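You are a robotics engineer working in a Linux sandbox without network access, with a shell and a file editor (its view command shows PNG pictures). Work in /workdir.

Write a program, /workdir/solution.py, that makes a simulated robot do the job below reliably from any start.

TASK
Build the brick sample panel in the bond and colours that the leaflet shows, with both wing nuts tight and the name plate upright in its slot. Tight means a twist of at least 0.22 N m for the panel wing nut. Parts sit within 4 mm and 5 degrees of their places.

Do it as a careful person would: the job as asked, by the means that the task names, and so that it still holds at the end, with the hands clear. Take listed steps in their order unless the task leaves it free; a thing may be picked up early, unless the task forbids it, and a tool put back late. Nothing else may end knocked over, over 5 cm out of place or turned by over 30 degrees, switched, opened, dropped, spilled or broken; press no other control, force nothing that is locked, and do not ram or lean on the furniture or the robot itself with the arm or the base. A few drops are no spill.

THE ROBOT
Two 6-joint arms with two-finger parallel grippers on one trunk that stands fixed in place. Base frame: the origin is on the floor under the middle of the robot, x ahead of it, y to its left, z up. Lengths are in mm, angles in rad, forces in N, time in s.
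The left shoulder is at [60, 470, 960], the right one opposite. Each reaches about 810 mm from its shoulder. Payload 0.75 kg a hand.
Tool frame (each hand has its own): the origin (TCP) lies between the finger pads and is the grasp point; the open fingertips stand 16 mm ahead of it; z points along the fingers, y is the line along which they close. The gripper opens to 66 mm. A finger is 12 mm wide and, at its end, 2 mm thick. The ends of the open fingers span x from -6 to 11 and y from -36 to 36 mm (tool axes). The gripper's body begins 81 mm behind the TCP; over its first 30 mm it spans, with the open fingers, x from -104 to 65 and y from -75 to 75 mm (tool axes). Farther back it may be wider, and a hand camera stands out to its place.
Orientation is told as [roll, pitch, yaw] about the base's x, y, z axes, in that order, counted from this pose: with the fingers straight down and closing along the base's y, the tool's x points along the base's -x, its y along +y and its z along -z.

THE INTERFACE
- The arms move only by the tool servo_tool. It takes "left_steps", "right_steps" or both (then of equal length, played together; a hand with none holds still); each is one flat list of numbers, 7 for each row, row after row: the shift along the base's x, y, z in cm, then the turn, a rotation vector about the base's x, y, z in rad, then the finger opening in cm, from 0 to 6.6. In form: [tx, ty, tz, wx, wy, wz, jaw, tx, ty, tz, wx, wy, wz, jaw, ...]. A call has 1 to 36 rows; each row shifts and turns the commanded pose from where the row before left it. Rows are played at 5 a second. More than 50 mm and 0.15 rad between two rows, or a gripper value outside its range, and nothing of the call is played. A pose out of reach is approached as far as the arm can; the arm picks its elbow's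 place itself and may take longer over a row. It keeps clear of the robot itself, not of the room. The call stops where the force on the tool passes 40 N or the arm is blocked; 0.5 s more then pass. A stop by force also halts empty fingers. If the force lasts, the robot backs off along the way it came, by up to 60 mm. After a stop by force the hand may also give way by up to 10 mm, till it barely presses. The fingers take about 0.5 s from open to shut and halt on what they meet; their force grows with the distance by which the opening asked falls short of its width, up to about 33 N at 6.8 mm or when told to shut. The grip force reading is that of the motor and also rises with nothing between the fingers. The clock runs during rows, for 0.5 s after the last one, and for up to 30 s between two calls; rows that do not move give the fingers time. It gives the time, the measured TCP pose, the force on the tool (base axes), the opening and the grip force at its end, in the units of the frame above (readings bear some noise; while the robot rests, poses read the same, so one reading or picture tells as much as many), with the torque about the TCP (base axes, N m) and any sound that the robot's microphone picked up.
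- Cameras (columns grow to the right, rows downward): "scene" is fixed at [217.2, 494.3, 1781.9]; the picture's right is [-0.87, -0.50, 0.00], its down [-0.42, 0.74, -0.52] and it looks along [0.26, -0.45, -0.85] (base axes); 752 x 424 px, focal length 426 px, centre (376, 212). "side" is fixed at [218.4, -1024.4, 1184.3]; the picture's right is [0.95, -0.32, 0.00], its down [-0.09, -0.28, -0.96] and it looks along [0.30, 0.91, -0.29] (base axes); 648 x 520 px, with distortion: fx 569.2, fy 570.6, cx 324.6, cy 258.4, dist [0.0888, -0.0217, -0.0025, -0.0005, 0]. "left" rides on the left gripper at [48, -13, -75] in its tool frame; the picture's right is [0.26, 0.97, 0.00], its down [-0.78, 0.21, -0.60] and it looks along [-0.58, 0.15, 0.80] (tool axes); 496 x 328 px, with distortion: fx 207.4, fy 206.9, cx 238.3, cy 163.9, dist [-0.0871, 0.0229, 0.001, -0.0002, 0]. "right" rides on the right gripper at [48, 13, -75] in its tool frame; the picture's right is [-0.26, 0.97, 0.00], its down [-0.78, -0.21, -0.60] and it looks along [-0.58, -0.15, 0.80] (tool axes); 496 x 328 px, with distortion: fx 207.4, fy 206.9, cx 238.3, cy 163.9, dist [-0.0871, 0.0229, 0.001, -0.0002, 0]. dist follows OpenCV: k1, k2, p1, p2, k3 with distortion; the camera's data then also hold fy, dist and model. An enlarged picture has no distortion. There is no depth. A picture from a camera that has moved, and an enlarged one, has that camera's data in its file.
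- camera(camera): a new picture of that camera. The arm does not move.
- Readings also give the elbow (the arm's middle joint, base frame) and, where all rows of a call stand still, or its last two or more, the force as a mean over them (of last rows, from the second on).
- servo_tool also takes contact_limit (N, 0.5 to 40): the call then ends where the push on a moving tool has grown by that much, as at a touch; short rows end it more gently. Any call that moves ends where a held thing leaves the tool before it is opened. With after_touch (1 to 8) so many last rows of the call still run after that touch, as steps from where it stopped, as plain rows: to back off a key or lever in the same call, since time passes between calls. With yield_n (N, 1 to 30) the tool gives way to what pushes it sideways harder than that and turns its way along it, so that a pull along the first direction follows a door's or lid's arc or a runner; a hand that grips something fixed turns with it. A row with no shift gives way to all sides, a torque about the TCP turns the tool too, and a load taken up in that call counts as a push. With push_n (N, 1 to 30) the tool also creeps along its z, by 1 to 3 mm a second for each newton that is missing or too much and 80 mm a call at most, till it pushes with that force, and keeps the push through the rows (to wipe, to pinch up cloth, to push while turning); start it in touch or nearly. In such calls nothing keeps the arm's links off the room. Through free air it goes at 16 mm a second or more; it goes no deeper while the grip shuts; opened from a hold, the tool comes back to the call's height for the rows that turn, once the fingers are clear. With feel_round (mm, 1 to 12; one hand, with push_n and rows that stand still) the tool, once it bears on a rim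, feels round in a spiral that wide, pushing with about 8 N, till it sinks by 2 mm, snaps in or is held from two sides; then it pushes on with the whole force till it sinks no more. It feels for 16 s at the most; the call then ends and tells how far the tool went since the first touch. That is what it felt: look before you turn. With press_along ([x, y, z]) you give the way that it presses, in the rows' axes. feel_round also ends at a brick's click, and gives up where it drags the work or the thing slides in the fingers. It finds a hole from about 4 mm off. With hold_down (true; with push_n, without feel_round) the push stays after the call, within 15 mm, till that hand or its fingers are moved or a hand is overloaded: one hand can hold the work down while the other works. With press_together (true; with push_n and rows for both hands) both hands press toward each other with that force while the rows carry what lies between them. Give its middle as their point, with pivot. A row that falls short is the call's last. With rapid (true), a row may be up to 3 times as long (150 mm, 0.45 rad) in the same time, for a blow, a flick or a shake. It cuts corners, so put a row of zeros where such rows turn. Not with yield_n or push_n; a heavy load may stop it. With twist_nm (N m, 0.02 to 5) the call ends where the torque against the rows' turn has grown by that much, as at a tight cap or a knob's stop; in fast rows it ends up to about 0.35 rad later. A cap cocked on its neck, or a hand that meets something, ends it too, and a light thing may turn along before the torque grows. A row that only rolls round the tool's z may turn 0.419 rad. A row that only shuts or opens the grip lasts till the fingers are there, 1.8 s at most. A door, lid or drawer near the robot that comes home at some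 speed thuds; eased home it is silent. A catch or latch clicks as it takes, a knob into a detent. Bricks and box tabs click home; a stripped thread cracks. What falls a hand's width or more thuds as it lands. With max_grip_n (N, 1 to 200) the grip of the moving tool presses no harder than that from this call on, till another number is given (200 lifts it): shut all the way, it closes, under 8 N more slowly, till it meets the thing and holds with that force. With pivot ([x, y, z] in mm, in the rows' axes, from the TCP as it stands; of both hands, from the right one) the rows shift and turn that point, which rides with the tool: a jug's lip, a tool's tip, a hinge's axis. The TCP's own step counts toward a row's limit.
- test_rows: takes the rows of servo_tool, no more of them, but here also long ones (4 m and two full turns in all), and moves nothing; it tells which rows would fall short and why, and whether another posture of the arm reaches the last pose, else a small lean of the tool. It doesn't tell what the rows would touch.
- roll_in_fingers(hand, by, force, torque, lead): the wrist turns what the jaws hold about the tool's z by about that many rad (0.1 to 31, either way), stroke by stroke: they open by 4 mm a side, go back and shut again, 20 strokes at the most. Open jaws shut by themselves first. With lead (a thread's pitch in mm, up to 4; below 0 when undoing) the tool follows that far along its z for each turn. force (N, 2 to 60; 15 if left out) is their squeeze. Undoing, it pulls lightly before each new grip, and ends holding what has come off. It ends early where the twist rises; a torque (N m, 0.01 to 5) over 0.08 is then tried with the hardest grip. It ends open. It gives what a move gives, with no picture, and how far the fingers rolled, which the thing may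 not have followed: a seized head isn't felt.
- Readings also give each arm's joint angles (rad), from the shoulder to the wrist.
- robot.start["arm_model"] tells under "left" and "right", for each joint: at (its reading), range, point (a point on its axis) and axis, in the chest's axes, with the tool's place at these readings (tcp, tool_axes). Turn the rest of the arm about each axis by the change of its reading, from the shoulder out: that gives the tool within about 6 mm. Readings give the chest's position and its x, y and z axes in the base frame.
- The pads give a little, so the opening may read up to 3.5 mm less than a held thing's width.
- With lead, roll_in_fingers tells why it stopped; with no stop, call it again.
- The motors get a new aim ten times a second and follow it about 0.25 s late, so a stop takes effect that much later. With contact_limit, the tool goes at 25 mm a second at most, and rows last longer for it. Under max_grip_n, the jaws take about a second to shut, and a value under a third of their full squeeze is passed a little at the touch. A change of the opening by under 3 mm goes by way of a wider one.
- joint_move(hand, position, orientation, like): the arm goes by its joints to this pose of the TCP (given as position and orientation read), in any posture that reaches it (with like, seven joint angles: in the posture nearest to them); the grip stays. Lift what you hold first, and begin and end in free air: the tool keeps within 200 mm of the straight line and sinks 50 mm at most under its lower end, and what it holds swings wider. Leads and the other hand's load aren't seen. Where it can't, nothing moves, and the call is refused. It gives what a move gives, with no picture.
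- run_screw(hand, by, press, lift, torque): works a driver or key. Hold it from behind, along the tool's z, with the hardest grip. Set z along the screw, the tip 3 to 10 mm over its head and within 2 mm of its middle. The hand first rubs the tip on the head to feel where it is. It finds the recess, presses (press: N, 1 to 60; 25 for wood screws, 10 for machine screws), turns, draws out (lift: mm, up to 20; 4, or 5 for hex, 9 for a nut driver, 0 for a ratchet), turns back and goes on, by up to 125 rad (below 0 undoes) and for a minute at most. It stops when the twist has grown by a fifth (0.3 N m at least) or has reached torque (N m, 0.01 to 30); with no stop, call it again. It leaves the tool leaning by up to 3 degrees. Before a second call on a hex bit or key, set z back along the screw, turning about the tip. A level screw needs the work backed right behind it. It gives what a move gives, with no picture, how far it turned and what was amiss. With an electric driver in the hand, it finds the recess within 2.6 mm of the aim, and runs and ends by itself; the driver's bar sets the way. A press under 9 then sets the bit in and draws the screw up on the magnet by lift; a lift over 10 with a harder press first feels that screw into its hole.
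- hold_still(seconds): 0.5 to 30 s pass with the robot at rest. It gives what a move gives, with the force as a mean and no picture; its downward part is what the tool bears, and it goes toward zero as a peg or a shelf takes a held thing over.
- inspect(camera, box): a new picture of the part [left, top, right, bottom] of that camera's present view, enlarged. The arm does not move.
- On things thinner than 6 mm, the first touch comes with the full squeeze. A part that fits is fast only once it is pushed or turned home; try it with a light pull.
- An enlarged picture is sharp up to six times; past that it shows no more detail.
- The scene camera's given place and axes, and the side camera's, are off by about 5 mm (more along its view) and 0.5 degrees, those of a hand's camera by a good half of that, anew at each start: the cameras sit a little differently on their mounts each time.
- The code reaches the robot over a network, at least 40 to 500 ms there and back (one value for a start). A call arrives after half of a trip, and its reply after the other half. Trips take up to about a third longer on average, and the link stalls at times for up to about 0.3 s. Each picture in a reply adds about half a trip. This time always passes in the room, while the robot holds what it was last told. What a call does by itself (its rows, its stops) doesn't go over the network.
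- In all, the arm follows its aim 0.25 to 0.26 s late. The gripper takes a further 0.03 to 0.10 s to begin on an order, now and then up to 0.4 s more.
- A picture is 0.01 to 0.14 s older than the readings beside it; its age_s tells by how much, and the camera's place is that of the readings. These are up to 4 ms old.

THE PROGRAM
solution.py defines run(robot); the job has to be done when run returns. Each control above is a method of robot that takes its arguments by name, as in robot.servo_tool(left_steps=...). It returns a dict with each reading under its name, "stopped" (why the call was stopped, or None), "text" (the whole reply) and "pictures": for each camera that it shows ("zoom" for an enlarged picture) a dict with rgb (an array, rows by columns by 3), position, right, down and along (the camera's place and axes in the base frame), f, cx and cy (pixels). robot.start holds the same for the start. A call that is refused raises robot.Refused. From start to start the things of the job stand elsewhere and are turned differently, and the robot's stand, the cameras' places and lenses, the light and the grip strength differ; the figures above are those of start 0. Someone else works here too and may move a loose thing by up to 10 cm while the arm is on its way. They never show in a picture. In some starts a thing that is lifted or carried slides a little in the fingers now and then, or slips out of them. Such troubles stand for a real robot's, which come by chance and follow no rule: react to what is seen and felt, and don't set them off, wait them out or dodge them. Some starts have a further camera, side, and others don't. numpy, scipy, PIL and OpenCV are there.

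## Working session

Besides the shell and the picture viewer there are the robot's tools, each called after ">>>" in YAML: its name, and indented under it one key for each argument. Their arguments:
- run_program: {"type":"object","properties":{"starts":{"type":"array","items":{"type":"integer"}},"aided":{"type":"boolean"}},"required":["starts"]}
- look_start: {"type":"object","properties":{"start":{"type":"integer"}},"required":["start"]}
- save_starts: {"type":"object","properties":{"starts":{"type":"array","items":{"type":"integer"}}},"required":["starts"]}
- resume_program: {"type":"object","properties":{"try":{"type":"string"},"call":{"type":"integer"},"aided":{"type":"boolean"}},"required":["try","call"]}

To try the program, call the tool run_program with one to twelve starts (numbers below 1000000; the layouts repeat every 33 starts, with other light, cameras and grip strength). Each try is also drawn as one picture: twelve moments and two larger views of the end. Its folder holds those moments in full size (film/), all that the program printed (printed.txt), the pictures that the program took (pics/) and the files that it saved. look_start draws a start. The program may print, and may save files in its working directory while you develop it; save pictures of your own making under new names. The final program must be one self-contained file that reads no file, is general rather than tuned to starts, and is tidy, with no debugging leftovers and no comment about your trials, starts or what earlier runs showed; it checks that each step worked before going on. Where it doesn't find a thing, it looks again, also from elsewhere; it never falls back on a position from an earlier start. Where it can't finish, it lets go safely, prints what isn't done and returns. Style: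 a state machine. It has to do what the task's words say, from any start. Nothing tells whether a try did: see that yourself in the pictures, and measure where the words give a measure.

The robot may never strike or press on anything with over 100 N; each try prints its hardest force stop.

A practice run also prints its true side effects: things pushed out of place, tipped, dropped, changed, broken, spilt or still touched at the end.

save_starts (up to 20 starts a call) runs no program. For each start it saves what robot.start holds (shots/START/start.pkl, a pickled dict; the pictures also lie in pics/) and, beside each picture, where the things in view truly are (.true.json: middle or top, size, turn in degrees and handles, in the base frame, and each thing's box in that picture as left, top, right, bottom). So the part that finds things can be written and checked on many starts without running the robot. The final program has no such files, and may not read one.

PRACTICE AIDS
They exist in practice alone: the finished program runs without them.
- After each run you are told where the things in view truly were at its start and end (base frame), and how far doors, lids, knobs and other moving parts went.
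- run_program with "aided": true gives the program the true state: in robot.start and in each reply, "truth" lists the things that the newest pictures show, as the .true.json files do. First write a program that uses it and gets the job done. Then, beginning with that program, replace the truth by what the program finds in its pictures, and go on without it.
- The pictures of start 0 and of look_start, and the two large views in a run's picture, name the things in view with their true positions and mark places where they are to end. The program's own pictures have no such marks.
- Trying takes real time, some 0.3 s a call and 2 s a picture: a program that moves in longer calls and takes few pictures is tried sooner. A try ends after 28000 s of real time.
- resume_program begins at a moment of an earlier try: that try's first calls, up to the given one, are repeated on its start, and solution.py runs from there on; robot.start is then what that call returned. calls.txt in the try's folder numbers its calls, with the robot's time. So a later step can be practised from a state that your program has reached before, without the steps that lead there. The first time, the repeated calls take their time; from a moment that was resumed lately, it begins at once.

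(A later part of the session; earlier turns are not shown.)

```bash
cd /workdir; cat src/00_head.py src/10_geometry.py src/20_shapes.py
```

```text
"""Builds the brick sample panel: four courses of slips between joint rails, the name plate and two wing nuts.

One Kalman filter holds the errors of both arms, of the cameras and of every part's pose; each picture is matched
against the edges of simple solid models and corrects all of them at once. The job itself is a state machine.
Lengths are in mm and angles in rad. Poses are 4 x 4 matrices. A part's frame has y along its length and z up,
with the origin in the middle of its underside.
"""
import functools
import itertools
import math

import cv2
import numpy as np
from scipy.ndimage import gaussian_filter1d
from scipy.optimize import differential_evolution
from scipy.sparse.csgraph import dijkstra
from scipy.spatial import ConvexHull
from scipy.spatial.distance import cdist
from scipy.spatial.transform import Rotation
# Geometry and the arms' kinematics
DEG=np.pi/180
EX,EY,EZ=np.eye(3)
SIDE={'left':1,'right':-1}
DOWN=np.diag([-1.,1.,-1.])
FLANGE=np.array([[0.,0.,1.],[0.,1.,0.],[-1.,0.,0.]])
UPPER_ARM,UPPER_ARM_SKEW,FOREARM,WRIST_TO_TCP=np.hypot(60,300),np.arctan2(60,300),300.,200.
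JOINT_LOW={1:np.array([-3.,-1.75,0.5,-2.95,0.17,-2.95]),-1:np.array([-3.,-1.75,0.5,-2.95,-1.75,-2.95])}
JOINT_HIGH={1:np.array([3.,1.19,3.,2.95,2.1,2.95]),-1:np.array([3.,1.19,3.,2.95,-0.17,2.95])}

def rx(a):
    c,s=math.cos(a),math.sin(a); return np.array([[1.,0,0],[0,c,-s],[0,s,c]])
def ry(a):
    c,s=math.cos(a),math.sin(a); return np.array([[c,0,s],[0,1,0],[-s,0,c]])
def rz(a):
    c,s=math.cos(a),math.sin(a); return np.array([[c,-s,0],[s,c,0],[0,0,1]])
def rotation(vector): return cv2.Rodrigues(np.array(vector,float))[0]
def rotation_vector(R): return Rotation.from_matrix(R).as_rotvec()
def norm(v,axis=-1): return np.linalg.norm(v,axis=axis)
def unit(v): return np.asarray(v,float)/(norm(v)[...,None]+1e-12)
def wrap(angle,period=2*np.pi): return (angle+period/2)%period-period/2
def frame(R=np.eye(3),p=(0,0,0)):
    T=np.eye(4); T[:3,:3]=R; T[:3,3]=p; return T
def place(x,y,z,yaw=0.): return frame(rz(yaw),(x,y,z))
def inverse(T): return frame(T[:3,:3].T,-T[:3,:3].T@T[:3,3])
def apply(T,points): return np.asarray(points,float)@T[:3,:3].T+T[:3,3]
def shifted(T,shift): return frame(T[:3,:3],T[:3,3]+shift)
def turned(T,R,centre): return frame(R@T[:3,:3],R@(T[:3,3]-centre)+centre)
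def yaw_of(T): return np.arctan2(-T[0,1],T[1,1])
def tilt_of(T): return np.arccos(np.clip(T[2,2],-1,1))
def axes(z,y):
    """The rotation with this z axis and with its y axis nearest to y."""
    z=unit(z); y=unit(y-z*np.dot(y,z)); return np.column_stack([np.cross(y,z),y,z])
def difference(A,B):
    """The shift and the turn that lead from pose A to pose B, in base axes."""
    return np.r_[B[:3,3]-A[:3,3],rotation_vector(B[:3,:3]@A[:3,:3].T)]
def between(A,B,step,turn):
    """Even steps from pose A to pose B."""
    d=difference(A,B); count=int(max(1,np.ceil(norm(d[:3])/step),np.ceil(norm(d[3:])/turn)))
    return [frame(rotation(d[3:]*t)@A[:3,:3],A[:3,3]+d[:3]*t) for t in np.arange(1,count+1)/count]
def adjoint(T):
    """Maps a small shift and turn in T's own axes to a twist about the base's origin."""
    R=T[:3,:3]; return np.block([[R,np.cross(T[:3,3],R.T).T],[np.zeros((3,3)),R]])
def shoulder(side): return np.array([60.,470.*side,960.])
def chain(side,q):
    """The tool's pose, the joints' axes and a point on each axis."""
    waist=rz(-side*q[0]); upper=waist@ry(q[1]); fore=upper@ry(q[2]-np.pi/2); rolled=fore@rx(-side*q[3]); bent=rolled@ry(q[4])
    root=shoulder(side); elbow=root+60*upper[:,0]+300*upper[:,2]; wrist=elbow+FOREARM*fore[:,0]
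    tool=frame(bent@rx(-side*q[5])@FLANGE,wrist+WRIST_TO_TCP*bent[:,0])
    return tool,np.array([-side*EZ,waist[:,1],waist[:,1],-side*fore[:,0],rolled[:,1],-side*bent[:,0]]),np.array([root,root,elbow,wrist,wrist,wrist])
def joint_angles(side,T,wrist):
    """The joint angles that give a tool pose with the elbow up and the wrist bent down (1) or up (-1); nan beyond reach."""
    w=T[:3,3]-WRIST_TO_TCP*T[:3,2]-shoulder(side); d=norm(w)
    if not 50<d<UPPER_ARM+FOREARM: return np.full(6,np.nan)
    azimuth,elevation=np.arctan2(w[1],w[0]),np.arctan2(w[2],np.hypot(w[0],w[1]))
    lift=np.pi/2-elevation-np.arccos((UPPER_ARM**2+d*d-FOREARM**2)/(2*UPPER_ARM*d))-UPPER_ARM_SKEW
    bend=np.pi-np.arccos((UPPER_ARM**2+FOREARM**2-d*d)/(2*UPPER_ARM*FOREARM))+UPPER_ARM_SKEW
    M=(rz(azimuth)@ry(lift+bend-np.pi/2)).T@T[:3,:3]@FLANGE.T
    return np.array([-side*azimuth,lift,bend,-side*np.arctan2(wrist*M[1,0],-wrist*M[2,0]),wrist*np.arccos(np.clip(M[0,0],-1,1)),-side*np.arctan2(wrist*M[0,1],wrist*M[0,2])])
def gravity(side,q,load):
    """The torque in N m that the arm's weight and a load in kg put on each joint."""
    T,directions,points=chain(side,q); torque=np.zeros(6)
    for mass,at,count in ((0.8,(points[0]+2*points[2])/3,2),(0.75,(points[2]+points[3])/2,3),(0.85,apply(T,[8,0,-105]),6),(load,T[:3,3],6)):
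        arm=at-points[:count]
        torque[:count]+=9.81e-3*mass*(arm[:,0]*directions[:count,1]-arm[:,1]*directions[:count,0])
    return torque
def camera_mount(side):
    """A hand camera's nominal pose in the tool frame."""
    along=unit([-0.577,0.153*side,0.802])
    return frame(axes(along,np.cross(along,[0.256*side,0.9666,0])),[48.3,-12.8*side,-74.7])
# The job and solid models of its parts and of the gripper
COURSES=(('full brown','full brown'),('half red','full buff','half red'),('full brown','full brown'),('half buff','full red','half buff'))
TABLE_Z=740.
FULL,HALF,SLIP_HEIGHT,SLIP_THICK=203.,101.5,57.,20.
RAIL_LENGTH,RAIL_WIDTH,WEB,LIP=444.6,27.,6.,3.5
ROD_Y,ROD_TOP,CHANNEL_FLOOR,FOOT_THICK=208.4,280.,14.,5.5
SLOT_X,SLOT_TOP,SLOT_WIDTH,SLOT_LENGTH,BLOCK_WIDTH,BLOCK_LENGTH=-48.,18.,5.5,102.,15.5,112.
PLATE_LENGTH,PLATE_HEIGHT,PLATE_THICK,HOLDER_FLOOR,HOLDER_TOP=100.,46.,4.,5.,17.
HUB_RADIUS,HUB_HEIGHT,NUT_HEIGHT,WING_THICK=8.1,11.5,23.,3.9
TIP_Z,TIP_X0,TIP_X1,ROOT_X0,ROOT_X1,TIP_THICK,ROOT_THICK=16.,-1.8,9.,-8.,15.,1.,18.
COLOURS=dict(table=(185,160,120),steel=(150,150,150),dark=(70,70,74),brown=(120,76,60),red=(190,66,44),buff=(190,165,115),mortar=(150,150,148),brass=(190,150,40),yellow=(200,170,35),wood=(170,140,100),hole=(35,33,32),paper=(185,185,172),black=(30,30,32),unknown=(128,128,128))
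PAINT={name:number for number,name in enumerate(COLOURS)}
LOG_COLOURS=np.log(np.array(list(COLOURS.values()),float)+10)
MOST_PLANES=10

class Shape:
    """Convex solids that hide and block things, the edges that pictures are matched on, and balls that fill it."""
    def __init__(self): self.planes=[]; self.paints=[]; self.corners=[]; self.edges=[]; self.balls=[]
    def hull(self,corners,paint):
        planes=np.unique(ConvexHull(corners).equations.round(3),axis=0)
        self.planes.append(np.vstack([planes,np.tile(planes[:1],(MOST_PLANES-len(planes),1))]))
        self.paints.append(PAINT[paint]); self.corners+=list(corners)
        return self
    def edge(self,start,end,face1,face2,radius=0.,weight=1.,sides=(-1,-1)):
        """An edge between two faces, rounded with a radius. With equal faces it is the outline of a round bar."""
        self.edges.append(np.r_[start,end,unit(face1),unit(face2),radius,weight,sides]); return self
    def box(self,low,high,paint,radius=0.,weights=(1,1,1),skip=()):
        """A box; weights are for its edges along x, y and z, and skip names faces (axis, 0 or 1) without edges."""
        self.hull(list(itertools.product(*zip(low,high))),paint)
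        inner=np.array([low,high],float)+[[radius],[-radius]]
        for axis,i,j in itertools.product(range(3),(0,1),(0,1)):
            u,v=(axis+1)%3,(axis+2)%3
            if weights[axis] and (u,i) not in skip and (v,j) not in skip:
                ends=inner.copy(); ends[:,u],ends[:,v]=inner[i,u],inner[j,v]
                self.edge(*ends,np.eye(3)[u]*(2*i-1),np.eye(3)[v]*(2*j-1),radius,weights[axis])
        return self
    def block(self,low,high,paint): return self.box(low,high,paint,weights=(0,0,0))
    def post(self,x,y,bottom,top,radius,paint):
        self.hull([[x+radius*np.cos(a),y+radius*np.sin(a),z] for a in np.arange(8)*np.pi/4 for z in (bottom,top)],paint)
        return self.edge([x,y,bottom],[x,y,top],EZ,EZ,radius).edge([x,y,top],[x,y,bottom],EZ,EZ,radius)
    def marking(self,corners,inner,outer,weight=1.):
        """An anticlockwise outline on a face that looks up."""
        for start,end in zip(corners,np.roll(corners,-1,0)):
            self.edge(start,end,EZ+[0,1e-3,0],EZ,0,weight,(PAINT[inner],PAINT[outer]))
        return self
    def rim(self,centre,radius,up,weight=1.):
        """The edge at one end of an upright cylinder."""
        corners=circle(centre,radius,10)
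        for start,end in zip(corners,np.roll(corners,-1,0)): self.edge(start,end,up*EZ,(start+end)/2-centre,0,weight)
        return self
    def fill(self,low,high,radius):
        rows=[np.linspace(a+radius,b-radius,int(np.ceil((b-a-2*radius)/(1.3*radius)))+1) if b-a>2*radius else [(a+b)/2] for a,b in zip(low,high)]
        self.balls+=[[*centre,radius] for centre in itertools.product(*rows)]; return self
    def done(self):
        self.planes,self.paints,self.edges=np.array(self.planes,np.float32),np.array(self.paints),np.array(self.edges).reshape(-1,16)
        self.low,self.high,self.balls=np.min(self.corners,0),np.max(self.corners,0),np.array(self.balls).reshape(-1,4)
        self.middle=(self.low+self.high)/2
        self.bounds=np.array(Shape().block(self.low,self.high,'unknown').planes) if len(self.balls) else self.planes
        return self

def circle(centre,radius,count=8):
    """A polygon whose sides' middles lie about on the circle."""
    a=np.arange(count)*2*np.pi/count
    return np.array(centre)+radius/np.cos(0.85*np.pi/count)*np.column_stack([np.cos(a),np.sin(a),0*a])
def slip_shape(colour,length):
    end=length/2; shape=Shape().box([-10,4.5-end,0],[10,end-4.5,SLIP_HEIGHT],colour,1.2,(0.7,1,0.7))
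    shape.box([-8.8,-end,1],[8.8,5-end,SLIP_HEIGHT-1],'mortar',1.5,(0.5,0,0.5),[(1,1)])
    shape.box([-8.8,end-5,1],[8.8,end,SLIP_HEIGHT-1],'mortar',1.5,(0.5,0,0.5),[(1,0)])
    return shape.fill([-10,-end,0],[10,end,SLIP_HEIGHT],10)
def add_channel(shape,bottom,top,lips_below):
    """A rail's web with its lips."""
    end,side=RAIL_LENGTH/2,RAIL_WIDTH/2; shape.block([-side,-end,bottom],[side,end,top],'steel')
    for k in (-1,1):
        for z,up,lip in ((top,1,LIP),(bottom,-1,LIP*lips_below)):
            if lip: shape.hull([[k*x,y,z+up*h] for x,h in ((11,0),(side,0),(side,lip),(side-1,lip),(11,2)) for y in (-end,end)],'steel')
            shape.edge([k*side,-end,z+up*lip],[k*side,end,z+up*lip],k*EX,up*EZ)
            shape.edge([-side,k*end,z],[side,k*end,z],k*EY,up*EZ)
        for j in (-1,1): shape.edge([j*side,k*end,bottom-LIP*lips_below],[j*side,k*end,top+LIP],j*EX,k*EY)
    return shape
def rail_shape():
    shape=add_channel(Shape(),LIP,LIP+WEB,True)
    for k in (-1,1): shape.marking(circle([0,k*ROD_Y,LIP+WEB],4.5),'hole','steel',1.5)
    return shape.fill([-RAIL_WIDTH/2,-RAIL_LENGTH/2,0],[RAIL_WIDTH/2,RAIL_LENGTH/2,WEB+2*LIP],9)
def add_pocket(shape,x,bottom,top,paint,weight):
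    """A block with a slot for the name plate."""
    shape.box([x-BLOCK_WIDTH/2,-BLOCK_LENGTH/2,bottom],[x+BLOCK_WIDTH/2,BLOCK_LENGTH/2,top],paint,0,(weight,)*3)
    return shape.marking(np.array([[-1,-1,0],[1,-1,0],[1,1,0],[-1,1,0]])*[SLOT_WIDTH/2,SLOT_LENGTH/2,0]+[x,0,top],'hole',paint,2*weight*(paint=='dark'))
def base_shape():
    shape=Shape().box([-60.5,-239.5,0],[29,239.5,FOOT_THICK],'dark',0,(1,1,0),[(2,0)])
    add_channel(shape,FOOT_THICK,CHANNEL_FLOOR,False); add_pocket(shape,SLOT_X,FOOT_THICK,SLOT_TOP,'dark',0.4)
    for k in (-1,1):
        shape.post(0,k*ROD_Y,CHANNEL_FLOOR,ROD_TOP,4,'steel').marking(circle([-40.5,k*220,7],5),'steel','dark',0.6)
        shape.rim(np.array([0,k*ROD_Y,ROD_TOP]),3,1,0.5)
    return shape
def table_shape():
    """The table's top, in the frame of the panel's base."""
    return Shape().block([-380,-600,-25],[230,600,0],'table')
def leaflet_shape():
    board=np.array([[0,180,0],[0,-180,0],[100,-180,290],[100,180,290]],float)
    return Shape().hull(np.vstack([board,board+[3,0,0],[[115,180,0],[115,-180,0]]]),'paper')
def plate_shape():
    low,high=[-PLATE_THICK/2,-PLATE_LENGTH/2,0],[PLATE_THICK/2,PLATE_LENGTH/2,PLATE_HEIGHT]
    return Shape().box(low,high,'yellow',0.4,(0.5,1,1)).fill(low,high,5)
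def nut_shape():
    shape=Shape().post(0,0,0,HUB_HEIGHT,HUB_RADIUS,'brass').rim(HUB_HEIGHT*EZ,HUB_RADIUS,1).rim(0*EZ,HUB_RADIUS,-1)
    shape.marking(circle(HUB_HEIGHT*EZ,4.4),'unknown','brass',0.7)
    outline=np.array([[0,7.8,4.6],[0,20,13.7],[0,20,20],[0,17,NUT_HEIGHT],[0,11,NUT_HEIGHT],[0,6.3,12]])
    for wing in (outline,outline@rz(np.pi)):
        shape.hull(np.vstack([wing+WING_THICK/2*EX,wing-WING_THICK/2*EX]),'brass')
        for start,end,k in ((a,b,k) for a,b in zip(wing,wing[1:]) for k in (-1,1)):
            outward=np.cross(end-start,EX)*np.sign(wing[0,1])
            shape.edge(start+k*WING_THICK/2*EX,end+k*WING_THICK/2*EX,k*EX,outward)
    return shape.fill([-8,-20,0],[8,20,NUT_HEIGHT],8)
def finger_shape(k):
    """The finger on the tool's side k, with its pad at y = 0."""
    def section(z,x0,x1,thick): return [[x0,0,z],[x1,0,z],[x1,k*thick,z],[x0,k*thick,z]]
    tip,root=section(TIP_Z,TIP_X0,TIP_X1,TIP_THICK),section(-20,ROOT_X0,ROOT_X1,ROOT_THICK)
    middle,knuckle=section(-36,-12,20,27),section(-50,-14,22,48)
    shape=Shape().hull(tip+root,'black').hull(root+middle,'black').hull(middle+knuckle,'black').hull(knuckle+section(-75,-14,22,48),'black')
    faces=np.array([[-1,0,0.15],[0,-k,0],[1,0,0.15],[0,k,0.48]])
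    for i in range(4): shape.edge(tip[i],root[i],faces[i],faces[(i+1)%4])
    shape.edge(tip[0],tip[1],faces[1],EZ,0,2).edge(tip[2],tip[3],faces[3],EZ,0,2)
    for z,radius in ((14,2),(9,3),(2,4.5),(-7,6.5),(-18,9),(-32,13)):
        shape.balls+=[[3.5+x*max(0,9-0.22*z-radius),k*radius,z,radius] for x in (-1,1)]
    return shape.fill([-12,min(0,k*46),-70],[20,max(0,k*46),-38],15)
def gripper_shape():
    shape=Shape()
    for low,high,radius in (([-24,-76,-102],[28,76,-74],13),([-31,-56,-102],[30,56,-74],14),([-39,-38,-102],[33,38,-74],14),
            ([-104,-24,-140],[-45,24,-90],16),([-45,-32,-160],[28,32,-102],22),([-25,-30,-225],[25,30,-160],27)):
        shape.block(low,high,'black').fill(low,high,radius)
    return shape.fill([38,-22,-98],[70,22,-68],14)

@functools.lru_cache(None)
def shape_of(kind):
    """The model of a kind of thing; a slip's kind is its size and colour, as in 'full red'."""
    size,_,colour=kind.partition(' ')
    if size in ('full','half'): return slip_shape(colour,FULL if size=='full' else HALF).done()
    makers={'rail':rail_shape,'base':base_shape,'table':table_shape,'leaflet':leaflet_shape,'plate':plate_shape,'nut':nut_shape,'gripper':gripper_shape,
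        'holder':lambda:add_pocket(Shape(),0,0,HOLDER_TOP,'wood',0.7),'finger -':lambda:finger_shape(-1),'finger +':lambda:finger_shape(1),
        'platform':lambda:Shape().block([-300,-700,800],[170,700,900],'black'),'limb':lambda:Shape().block([-32,-32,-20],[32,32,320],'black')}
    return makers[kind]().done()
```

```bash
cd /workdir; cat src/30_vision.py src/40_world.py
```

```text
# Matching the models' edges to a picture
class View:
    """A picture with its lens. Normal coordinates are x / z and y / z in the camera's frame."""
    def __init__(self,picture):
        self.rgb=picture['rgb'].astype(np.float32); self.size=np.array(self.rgb.shape[1::-1])
        self.f=np.array([picture['f'],picture.get('fy',picture['f'])],float)
        self.centre=np.array([picture['cx'],picture['cy']],float)-0.5
        self.distortion=picture.get('dist')
        self.told=frame(axes(picture['along'],np.array(picture['down'])),picture['position'])
        self.low,self.high=(self.normal(np.array([[u,self.centre[1]],[self.centre[0],v]])).diagonal() for u,v in ((0,0),self.size))
    def pixel(self,n):
        if self.distortion is not None:
            k1,k2,p1,p2,k3=self.distortion[:5]; x,y=n[...,0],n[...,1]; r=x*x+y*y; gain=1+r*(k1+r*(k2+r*k3))
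            n=np.stack([x*gain+2*p1*x*y+p2*(r+2*x*x),y*gain+p1*(r+2*y*y)+2*p2*x*y],-1)
        return n*self.f+self.centre
    def normal(self,pixels):
        n=(pixels-self.centre)/self.f
        for _ in range(0 if self.distortion is None else 12): n=n+(pixels-self.pixel(n))/self.f
        return n
    def project(self,eye,points):
        X=(np.asarray(points,float)-eye[:3,3])@eye[:3,:3]
        return self.pixel(np.clip(X[...,:2]/np.maximum(X[...,2:],1e-3),-2,2))
    def rays(self,eye,pixels):
        n=self.normal(np.asarray(pixels,float)); return np.concatenate([n,np.ones(n.shape[:-1]+(1,))],-1)@eye[:3,:3].T
    def inside(self,pixels,margin=0): return ((pixels>=margin)&(pixels<=self.size-1-margin)).all(-1)
    def sample(self,pixels):
        count=pixels.size//2; grid=np.zeros((-(-max(count,1)//1024)*1024,2),np.float32); grid[:count]=pixels.reshape(-1,2)
        colours=cv2.remap(self.rgb,grid.reshape(-1,1024,2),None,cv2.INTER_LINEAR,borderMode=cv2.BORDER_REPLICATE)
        return colours.reshape(-1,3)[:count].reshape(pixels.shape[:-1]+(3,))

def cast(scene,origin,rays):
    """For each ray into a scene of (shape, pose) pairs: the depth, the paint and the number of what it hits first."""
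    depth=np.full(len(rays),np.inf,np.float32); paint=np.full(len(rays),PAINT['unknown']); owner=np.full(len(rays),-1)
    rays=rays.astype(np.float32)
    for number,(shape,T) in enumerate(scene):
        start=((origin-T[:3,3])@T[:3,:3]).astype(np.float32); local=rays@T[:3,:3].astype(np.float32); local[local==0]=1e-9
        t0,t1=(shape.low-start)/local,(shape.high-start)/local
        near_by=np.nonzero(np.maximum(np.minimum(t0,t1).max(1),0)<np.maximum(t0,t1).min(1))[0]
        if not len(near_by): continue
        planes=shape.planes.reshape(-1,4); slope=local[near_by]@planes[:,:3].T; slope[slope==0]=1e-9
        t=(-(planes[:,:3]@start+planes[:,3])/slope).reshape(len(near_by),-1,MOST_PLANES); slope=slope.reshape(t.shape)
        enter,leave=np.where(slope<0,t,-np.inf).max(2),np.where(slope>0,t,np.inf).min(2)
        enter[(enter>leave)|(enter<0)]=np.inf; first=enter.min(1); nearer=first<depth[near_by]; hit=near_by[nearer]
        depth[hit],paint[hit],owner[hit]=first[nearer],shape.paints[enter.argmin(1)[nearer]],number
    return depth,paint,owner

def edges_in_view(view,eye,scene,wanted):
    """The wanted things' edges that face the camera, cut to the picture: their table rows and their ends in the camera's frame."""
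    table=[]
    for number in wanted:
        shape,T=scene[number]; E,R=shape.edges,T[:3,:3].T
        table.append(np.column_stack([apply(T,E[:,:3]),apply(T,E[:,3:6]),E[:,6:9]@R,E[:,9:12]@R,E[:,12:],np.full(len(E),number),np.arange(len(E))]))
    table=np.vstack(table); A,B,face1,face2,radius=table[:,:3],table[:,3:6],table[:,6:9],table[:,9:12],table[:,12]
    to_eye=eye[:3,3]-A; across=unit(np.cross(B-A,to_eye)); ridge=unit(face1+face2)
    front1,front2,bar=(face1*to_eye).sum(1)>radius,(face2*to_eye).sum(1)>radius,(face1==face2).all(1)
    outline=across*np.where(bar,1,np.sign((across*ridge).sum(1)))[:,None]
    bulge=np.where((front1&front2&~bar)[:,None],ridge,outline)*radius[:,None]
    A,B=(A+bulge-eye[:3,3])@eye[:3,:3],(B+bulge-eye[:3,3])@eye[:3,:3]
    first,last=np.zeros(len(table)),np.ones(len(table))
    for wall in ([0,0,1,-15],[1,0,-view.low[0],0],[-1,0,view.high[0],0],[0,1,-view.low[1],0],[0,-1,view.high[1],0]):
        a,b=A@wall[:3]+wall[3],B@wall[:3]+wall[3]; t=a/np.where(a==b,1e-9,a-b)
        first=np.where(a<0,np.maximum(first,np.where(b<0,2,t)),first); last=np.where(b<0,np.minimum(last,t),last)
    keep=(front1|front2|bar)&(last>first)&(table[:,13]>0)
    return table[keep],(A+(B-A)*first[:,None])[keep],(A+(B-A)*last[:,None])[keep]

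class Pieces:
    """Short visible pieces of the wanted things' edges, with the paints that the models have on their two sides."""
    def __init__(self,view,eye,scene,wanted,length=12):
        table,A,B=edges_in_view(view,eye,scene,wanted)
        a,b=A[:,:2]/A[:,2:],B[:,:2]/B[:,2:]; size=norm(b-a)*view.f[0]
        count=np.where(size>1.5,np.maximum(1,np.round(size/length)),0).astype(int); e=np.repeat(np.arange(len(table)),count)
        along=(np.arange(len(e))-np.repeat(np.cumsum(count)-count,count)+0.5)/count[e]
        middle=a[e]+(b-a)[e]*along[:,None]; half=(b-a)[e]/count[e,None]*0.4; z=1/((1-along)/A[e,2]+along/B[e,2])
        across=unit(np.column_stack([-half[:,1],half[:,0]])); aside=2*across/view.f[0]
        probes=np.stack([middle-half,middle+half,middle-aside,middle+aside]).reshape(-1,2)
        depth,paint,owner=(found.reshape(4,-1) for found in cast(scene,eye[:3,3],np.column_stack([probes,np.ones(len(probes))])@eye[:3,:3].T))
        slack=2+np.abs(z*z*(1/B[e,2]-1/A[e,2]))/count[e]*0.5+0.01*z; foreign=owner[2:]!=table[e,16]
        sides=np.where(table[e,14:15]>=0,table[e,14:16],paint[2:].T).astype(int)
        keep=(depth[:2]>z-slack).all(0)&view.inside(view.pixel(middle),3)&~(sides==PAINT['black']).all(1)
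        keep&=~(foreign&((paint[2:]==PAINT['black'])|(depth[2:]<0.9*z-slack-12))).any(0)
        self.view,self.eye,self.middle,self.half,self.across,self.sides=view,eye,middle[keep],half[keep],across[keep],sides[keep]
        self.depth,self.owner,self.edge=z[keep],table[e,16][keep].astype(int),table[e,17][keep].astype(int)
        self.weight=(table[e,13]*np.minimum(1,size[e]/count[e]/length)**0.5)[keep]
        self.points=apply(eye,np.column_stack([self.middle,np.ones(len(self.depth))])*self.depth[:,None])
    def __len__(self): return len(self.depth)
    def response(self,centre=np.zeros(3)):
        """By how many pixels each piece moves across itself for a small shift and turn about centre."""
        push=np.column_stack([self.across,-(self.across*self.middle).sum(1)])*self.view.f[0]/self.depth[:,None]@self.eye[:3,:3].T
        return np.hstack([push,np.cross(self.points-centre,push)])
    def steps(self,reach,count):
        """The best fitting steps in colour across each piece: their offsets in pixels and their merits."""
        view=self.view; offsets=np.arange(-reach-4,reach+5)
        across=offsets[:,None,None]*self.across[:,None,None]/view.f[0]
        pixels=view.pixel(self.middle[:,None,None]+across+np.linspace(-1,1,5)[:,None]*self.half[:,None,None])
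        profile=view.sample(pixels).mean(2); slope=gaussian_filter1d(profile,0.9,axis=1,order=1); level=gaussian_filter1d(profile,4,axis=1)+15
        light=(slope*unit(level)).sum(-1); strength=np.sqrt(light**2+9*norm(slope-light[...,None]*unit(level))**2)/norm(level)
        shades=tints(np.log(profile+10)); seen=shades[:,6:-2]-shades[:,2:-6]
        expected=tints(LOG_COLOURS[self.sides[:,1]]-LOG_COLOURS[self.sides[:,0]])
        unknown=(self.sides==PAINT['unknown']).any(1)&(self.sides!=PAINT['black']).all(1)
        sure=np.where(unknown,0,np.clip(norm(expected)/0.25-0.3,0,1))[:,None]
        fit=sure*np.clip(1.1*(unit(seen)*unit(expected)[:,None]).sum(-1)+0.2,0.03,1)+(1-sure)*0.6
        a,b,c=strength[:,3:-5],strength[:,4:-4],strength[:,5:-3]
        peak=(b>a)&(b>=c)&view.inside(pixels[:,4:-4,2],1)
        merit=peak*fit*b*b/(b*b+0.03**2)*(0.7+0.3*np.minimum(b/0.15,1))
        at=offsets[4:-4]+np.clip(0.5*(a-c)/np.minimum(a-2*b+c,-1e-9),-0.5,0.5); best=np.argsort(-merit,axis=1)[:,:count]
        return np.take_along_axis(at,best,1),np.take_along_axis(merit,best,1)

def tints(log_colour):
    """A log colour as its brightness, which counts less, and two tints."""
    return np.stack([0.45*log_colour.mean(-1),log_colour[...,0]-log_colour[...,1],log_colour[...,1]-log_colour[...,2]],-1)
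def matches(at,merit,moved=0.,width=0.9):
    """How well each piece lies on a step after it has moved."""
    return (merit*np.exp(-0.5*((at-np.asarray(moved)[...,None])/width)**2)).max(-1)
def fit(J,at,merit,weight,prior,widths,starts=1):
    """The x, unit normal about prior, that moves the pieces by J x onto steps, and its information matrix."""
    size=J.shape[1]; X=np.zeros((1,size))
    if starts>1:
        random=np.random.default_rng(0)
        X=np.vstack([X,prior+random.standard_normal((60*starts,size))*random.uniform(0.3,1.3,(60*starts,1))])
        reach=int(np.abs(at).max())+3; some=random.random(len(J))<250/len(J)
        table=matches(at[some],merit[some],np.arange(-reach,reach+1.)[:,None],widths[0]); table=(table-table.mean(0))*weight[some]
        score=table[np.clip(np.rint(X@J[some].T).astype(int)+reach,0,2*reach),np.arange(some.sum())].sum(1)
        X=X[np.r_[0,np.argsort(-score)[:starts-1]]]
    for width in widths:
        miss=at-(X@J.T)[:,:,None]; share=merit*np.exp(-0.5*(miss/width)**2); total=share.sum(2)
        gain=weight/(total+0.12)/(width**2+0.3)/3
        information=(J.T*(total*gain)[:,None])@J+np.eye(size)
        X=X+np.linalg.solve(information,(((share*miss).sum(2)*gain)@J+prior-X)[...,None])[...,0]
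    best=np.argmax(matches(at,merit,X@J.T,max(widths[-1],0.9))@weight-0.5*norm(X-prior)**2)
    return X[best],information[best]
def agreement(view,eye,scene,number,doubt):
    """How much a picture's edges speak for one thing of a scene if it may move within its doubt, and its pose then."""
    T=scene[number][1]; pieces=Pieces(view,eye,scene,[number])
    if len(pieces)<4: return 0.,T
    J=pieces.response()@adjoint(T)*doubt; spread=np.percentile(norm(J),90); at,merit=pieces.steps(int(np.clip(2.5*spread+2,4,30)),5)
    x,_=fit(J,at,merit,pieces.weight,np.zeros(6),[2,1.5,1.2,0.9,0.8],6 if spread>1.5 else 1); move=x*doubt
    return (matches(at,merit,J@x)-0.22)@pieces.weight-0.25*x@x,T@frame(rotation(move[3:]),move[:3])
# What is known about the room
class Trouble(Exception):
    """A step did not work out."""

class Body:
    """A thing or a camera at an uncertain pose in its parent's frame, or in the base frame if it has no parent."""
    def __init__(self,world,kind,offset,doubt=None,parent=None):
        self.world,self.kind,self.offset,self.parent=world,kind,offset,parent
        self.slot=None if doubt is None else world.reserve(doubt); self.match=None
    @property
    def shape(self): return shape_of(self.kind)
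    @property
    def local(self):
        if self.slot is None: return self.offset
        error=self.world.mean[self.slot]; return self.offset@frame(rotation(error[3:]),error[:3])
    @property
    def pose(self): return self.local if self.parent is None else self.parent.pose@self.local
    def jacobian(self):
        J=np.zeros((6,len(self.world.mean))) if self.parent is None else self.parent.jacobian()
        if self.slot is not None: J[:,self.slot]=adjoint(self.pose)
        return J
    def put(self,pose,doubt,parent=None):
        """Takes the thing to be at this pose in the base frame, and to ride with parent from now on."""
        self.parent,self.offset=parent,pose if parent is None else inverse(parent.pose)@pose
        self.world.forget(self.slot,0,doubt)
    def loosen(self,doubt): self.world.forget(self.slot,1,doubt)

def doubt_of(shift,turn):
    """Standard deviations along and about a body's own axes, given in mm and degrees."""
    return np.r_[np.broadcast_to(shift,3),np.broadcast_to(turn,3)*DEG]
def lying(shift,turn): return doubt_of((shift,shift,0.15),(0.1,0.03,turn))

class World:
    """The robot's last readings and a Kalman filter over the errors of the arms, the cameras and the things."""
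    def __init__(self,robot):
        self.robot,self.readings=robot,robot.start
        self.mean,self.cov,self.things=np.zeros(0),np.zeros((0,0)),[]
        self.lenses={name:View(picture) for name,picture in robot.start['pictures'].items()}
        self.add('platform',np.eye(4),None)
        self.hands={name:Hand(self,name) for name in SIDE}
        self.cameras={name:self.hands[name].camera if name in SIDE else Body(self,'camera',lens.told,doubt_of((5,5,8),0.5)) for name,lens in self.lenses.items()}
    def call(self,control,**arguments):
        reply=getattr(self.robot,control)(**arguments)
        if 'left_position' in reply: self.readings=reply
        dbg.called(self,control,arguments,reply)
        return reply
    def reserve(self,doubt):
        slot=slice(len(self.mean),len(self.mean)+len(doubt))
        self.mean,self.cov=np.pad(self.mean,(0,len(doubt))),np.pad(self.cov,(0,len(doubt)))
        self.forget(slot,0,doubt)
        return slot
    def forget(self,slot,keep,doubt):
        self.mean[slot]*=keep; self.cov[slot]*=keep; self.cov[:,slot]*=keep; self.cov[slot,slot]+=np.diag(np.square(doubt))
    def add(self,kind,pose,doubt,parent=None):
        self.things.append(Body(self,kind,pose,doubt,parent)); return self.things[-1]
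    def bodies(self): return self.things+[part for hand in self.hands.values() for part in hand.parts()]
    def scene(self): return [(body.shape,body.pose) for body in self.bodies()]
    def picture(self,name,at=None,span=None):
        """A camera's picture; given a point and a span in mm, it is enlarged to about that much around the point."""
        lens,eye=self.lenses[name],self.cameras[name].pose
        zoom=1 if at is None else min(6,lens.size[1]*norm(at-eye[:3,3])/lens.f[1]/span)
        if zoom<1.2: return View(self.call('camera',camera=name)['pictures'][name])
        half=lens.size/zoom/2; middle=np.clip(lens.project(eye,at),half,lens.size-half)
        return View(self.call('inspect',camera=name,box=[int(v) for v in np.r_[middle-half,middle+half]])['pictures']['zoom'])
    def mosaic(self,corners,grain):
        """The scene camera's view of the space within these corners, pieced together from enlarged pictures, at grain mm a pixel."""
        lens,eye=self.lenses['scene'],self.cameras['scene'].pose; pixels=lens.project(eye,corners)
        low,high=np.clip([pixels.min(0),pixels.max(0)],0,lens.size).astype(int)
        zoom=np.clip(norm(np.mean(corners,0)-eye[:3,3])/lens.f[1]/grain,1,6); tile=(lens.size/zoom).astype(int)
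        whole=View(dict(self.robot.start['pictures']['scene'],dist=None,rgb=np.zeros((*((high-low)*zoom).astype(int)[::-1],3)),
            f=lens.f[0]*zoom,fy=lens.f[0]*zoom,cx=(lens.centre[0]+0.5-low[0])*zoom,cy=(lens.centre[1]+0.5-low[1])*zoom))
        for corner in itertools.product(*(range(a,b,size-4) for a,b,size in zip(low,high,tile))):
            corner=np.clip(np.array(corner)-2,0,lens.size-tile)
            part=View(self.call('inspect',camera='scene',box=[int(v) for v in np.r_[corner,corner+tile]])['pictures']['zoom'])
            scale=whole.f/part.f; warp=np.column_stack([np.diag(scale),whole.centre-scale*part.centre])
            cv2.warpAffine(part.rgb,warp,whole.size.tolist(),whole.rgb,cv2.INTER_LINEAR,cv2.BORDER_TRANSPARENT)
        return whole
    def look(self,name,at=None,span=None):
        view=self.picture(name,at,span); self.learn(name,view); return view
    def learn(self,name,view,only=None):
        """Corrects the filter by a picture and notes in each thing's match how well it lies on the picture's edges."""
        camera,bodies=self.cameras[name],self.bodies()
        for hand in self.hands.values(): hand.drift()
        for thing in self.things:
            if thing.slot is not None: thing.loosen(doubt_of(0.05,0.01))
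        wanted=[i for i,body in enumerate(bodies) if (body in only if only else not body.kind.startswith('finger') or body.parent.free())]
        start,root=self.mean.copy(),np.linalg.cholesky(self.cov+1e-13*np.eye(len(self.mean))); x=np.zeros(len(start))
        quality,information=0.,None
        for widths in (None,[2,1.5,1.2,1,0.8],[1.2,0.9,0.7,0.7]):
            pieces=Pieces(view,camera.pose,self.scene(),wanted)
            if len(pieces)<6: break
            response,J,eye=pieces.response(),np.zeros((len(pieces),len(x))),camera.jacobian()
            for i in set(pieces.owner): J[pieces.owner==i]=response[pieces.owner==i]@((bodies[i].jacobian()-eye)@root)
            if widths is None:
                spread=np.percentile(norm(J),90); at,merit=pieces.steps(int(np.clip(2.5*spread+3,6,50)),8)
                main=np.linalg.svd(J,full_matrices=False)[2][:18]
                step=fit(J@main.T,at,merit,pieces.weight,np.zeros(len(main)),[2.5,2.5,2,2,1.6,1.3,1],20 if spread>2.5 else 4)[0]@main
            else:
                at,merit=pieces.steps(6,3); step,information=fit(J,at,merit,pieces.weight,-x,widths)
            x=x+step; self.mean=start+root@x; match=matches(at,merit,J@step); quality=np.average(match,weights=pieces.weight)
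        for thing in self.things: thing.match=None
        if information is None or quality<0.25: self.mean=start
        else:
            self.cov=root@np.linalg.solve(information,root.T); self.cov=(self.cov+self.cov.T)/2
            for i in set(pieces.owner):
                own=pieces.owner==i
                if own.sum()>=6: bodies[i].match=np.average(match[own],weights=pieces.weight[own])
        dbg.learnt(self,name,view,start,quality,len(pieces),norm(x))
        return quality
    def locate(self,thing,poses,doubt,views):
        """Takes a thing to be near that one of the poses which the pictures, given by their cameras' names, bear out best."""
        number,scene,scores=self.things.index(thing),self.scene(),[]
        for pose in poses:
            scene[number]=thing.shape,pose
            scores.append(sum(agreement(view,self.cameras[name].pose,scene,number,doubt)[0] for name,view in views.items()))
        thing.put(poses[np.argmax(scores)],doubt,thing.parent); dbg.say('locate',thing.kind,np.array(scores))
        seen=[]
        for name,view in views.items(): self.learn(name,view); seen.append(thing.match or 0)
        thing.match=max(seen)
    def obstacles(self,hand,ignore=()):
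        """The planes of all solids that a hand must keep clear of."""
        planes=[]
        for thing in self.things:
            if thing.parent is not hand and thing not in ignore: planes.append(thing.shape.bounds@inverse(thing.pose))
        return np.vstack(planes).astype(np.float32)
```

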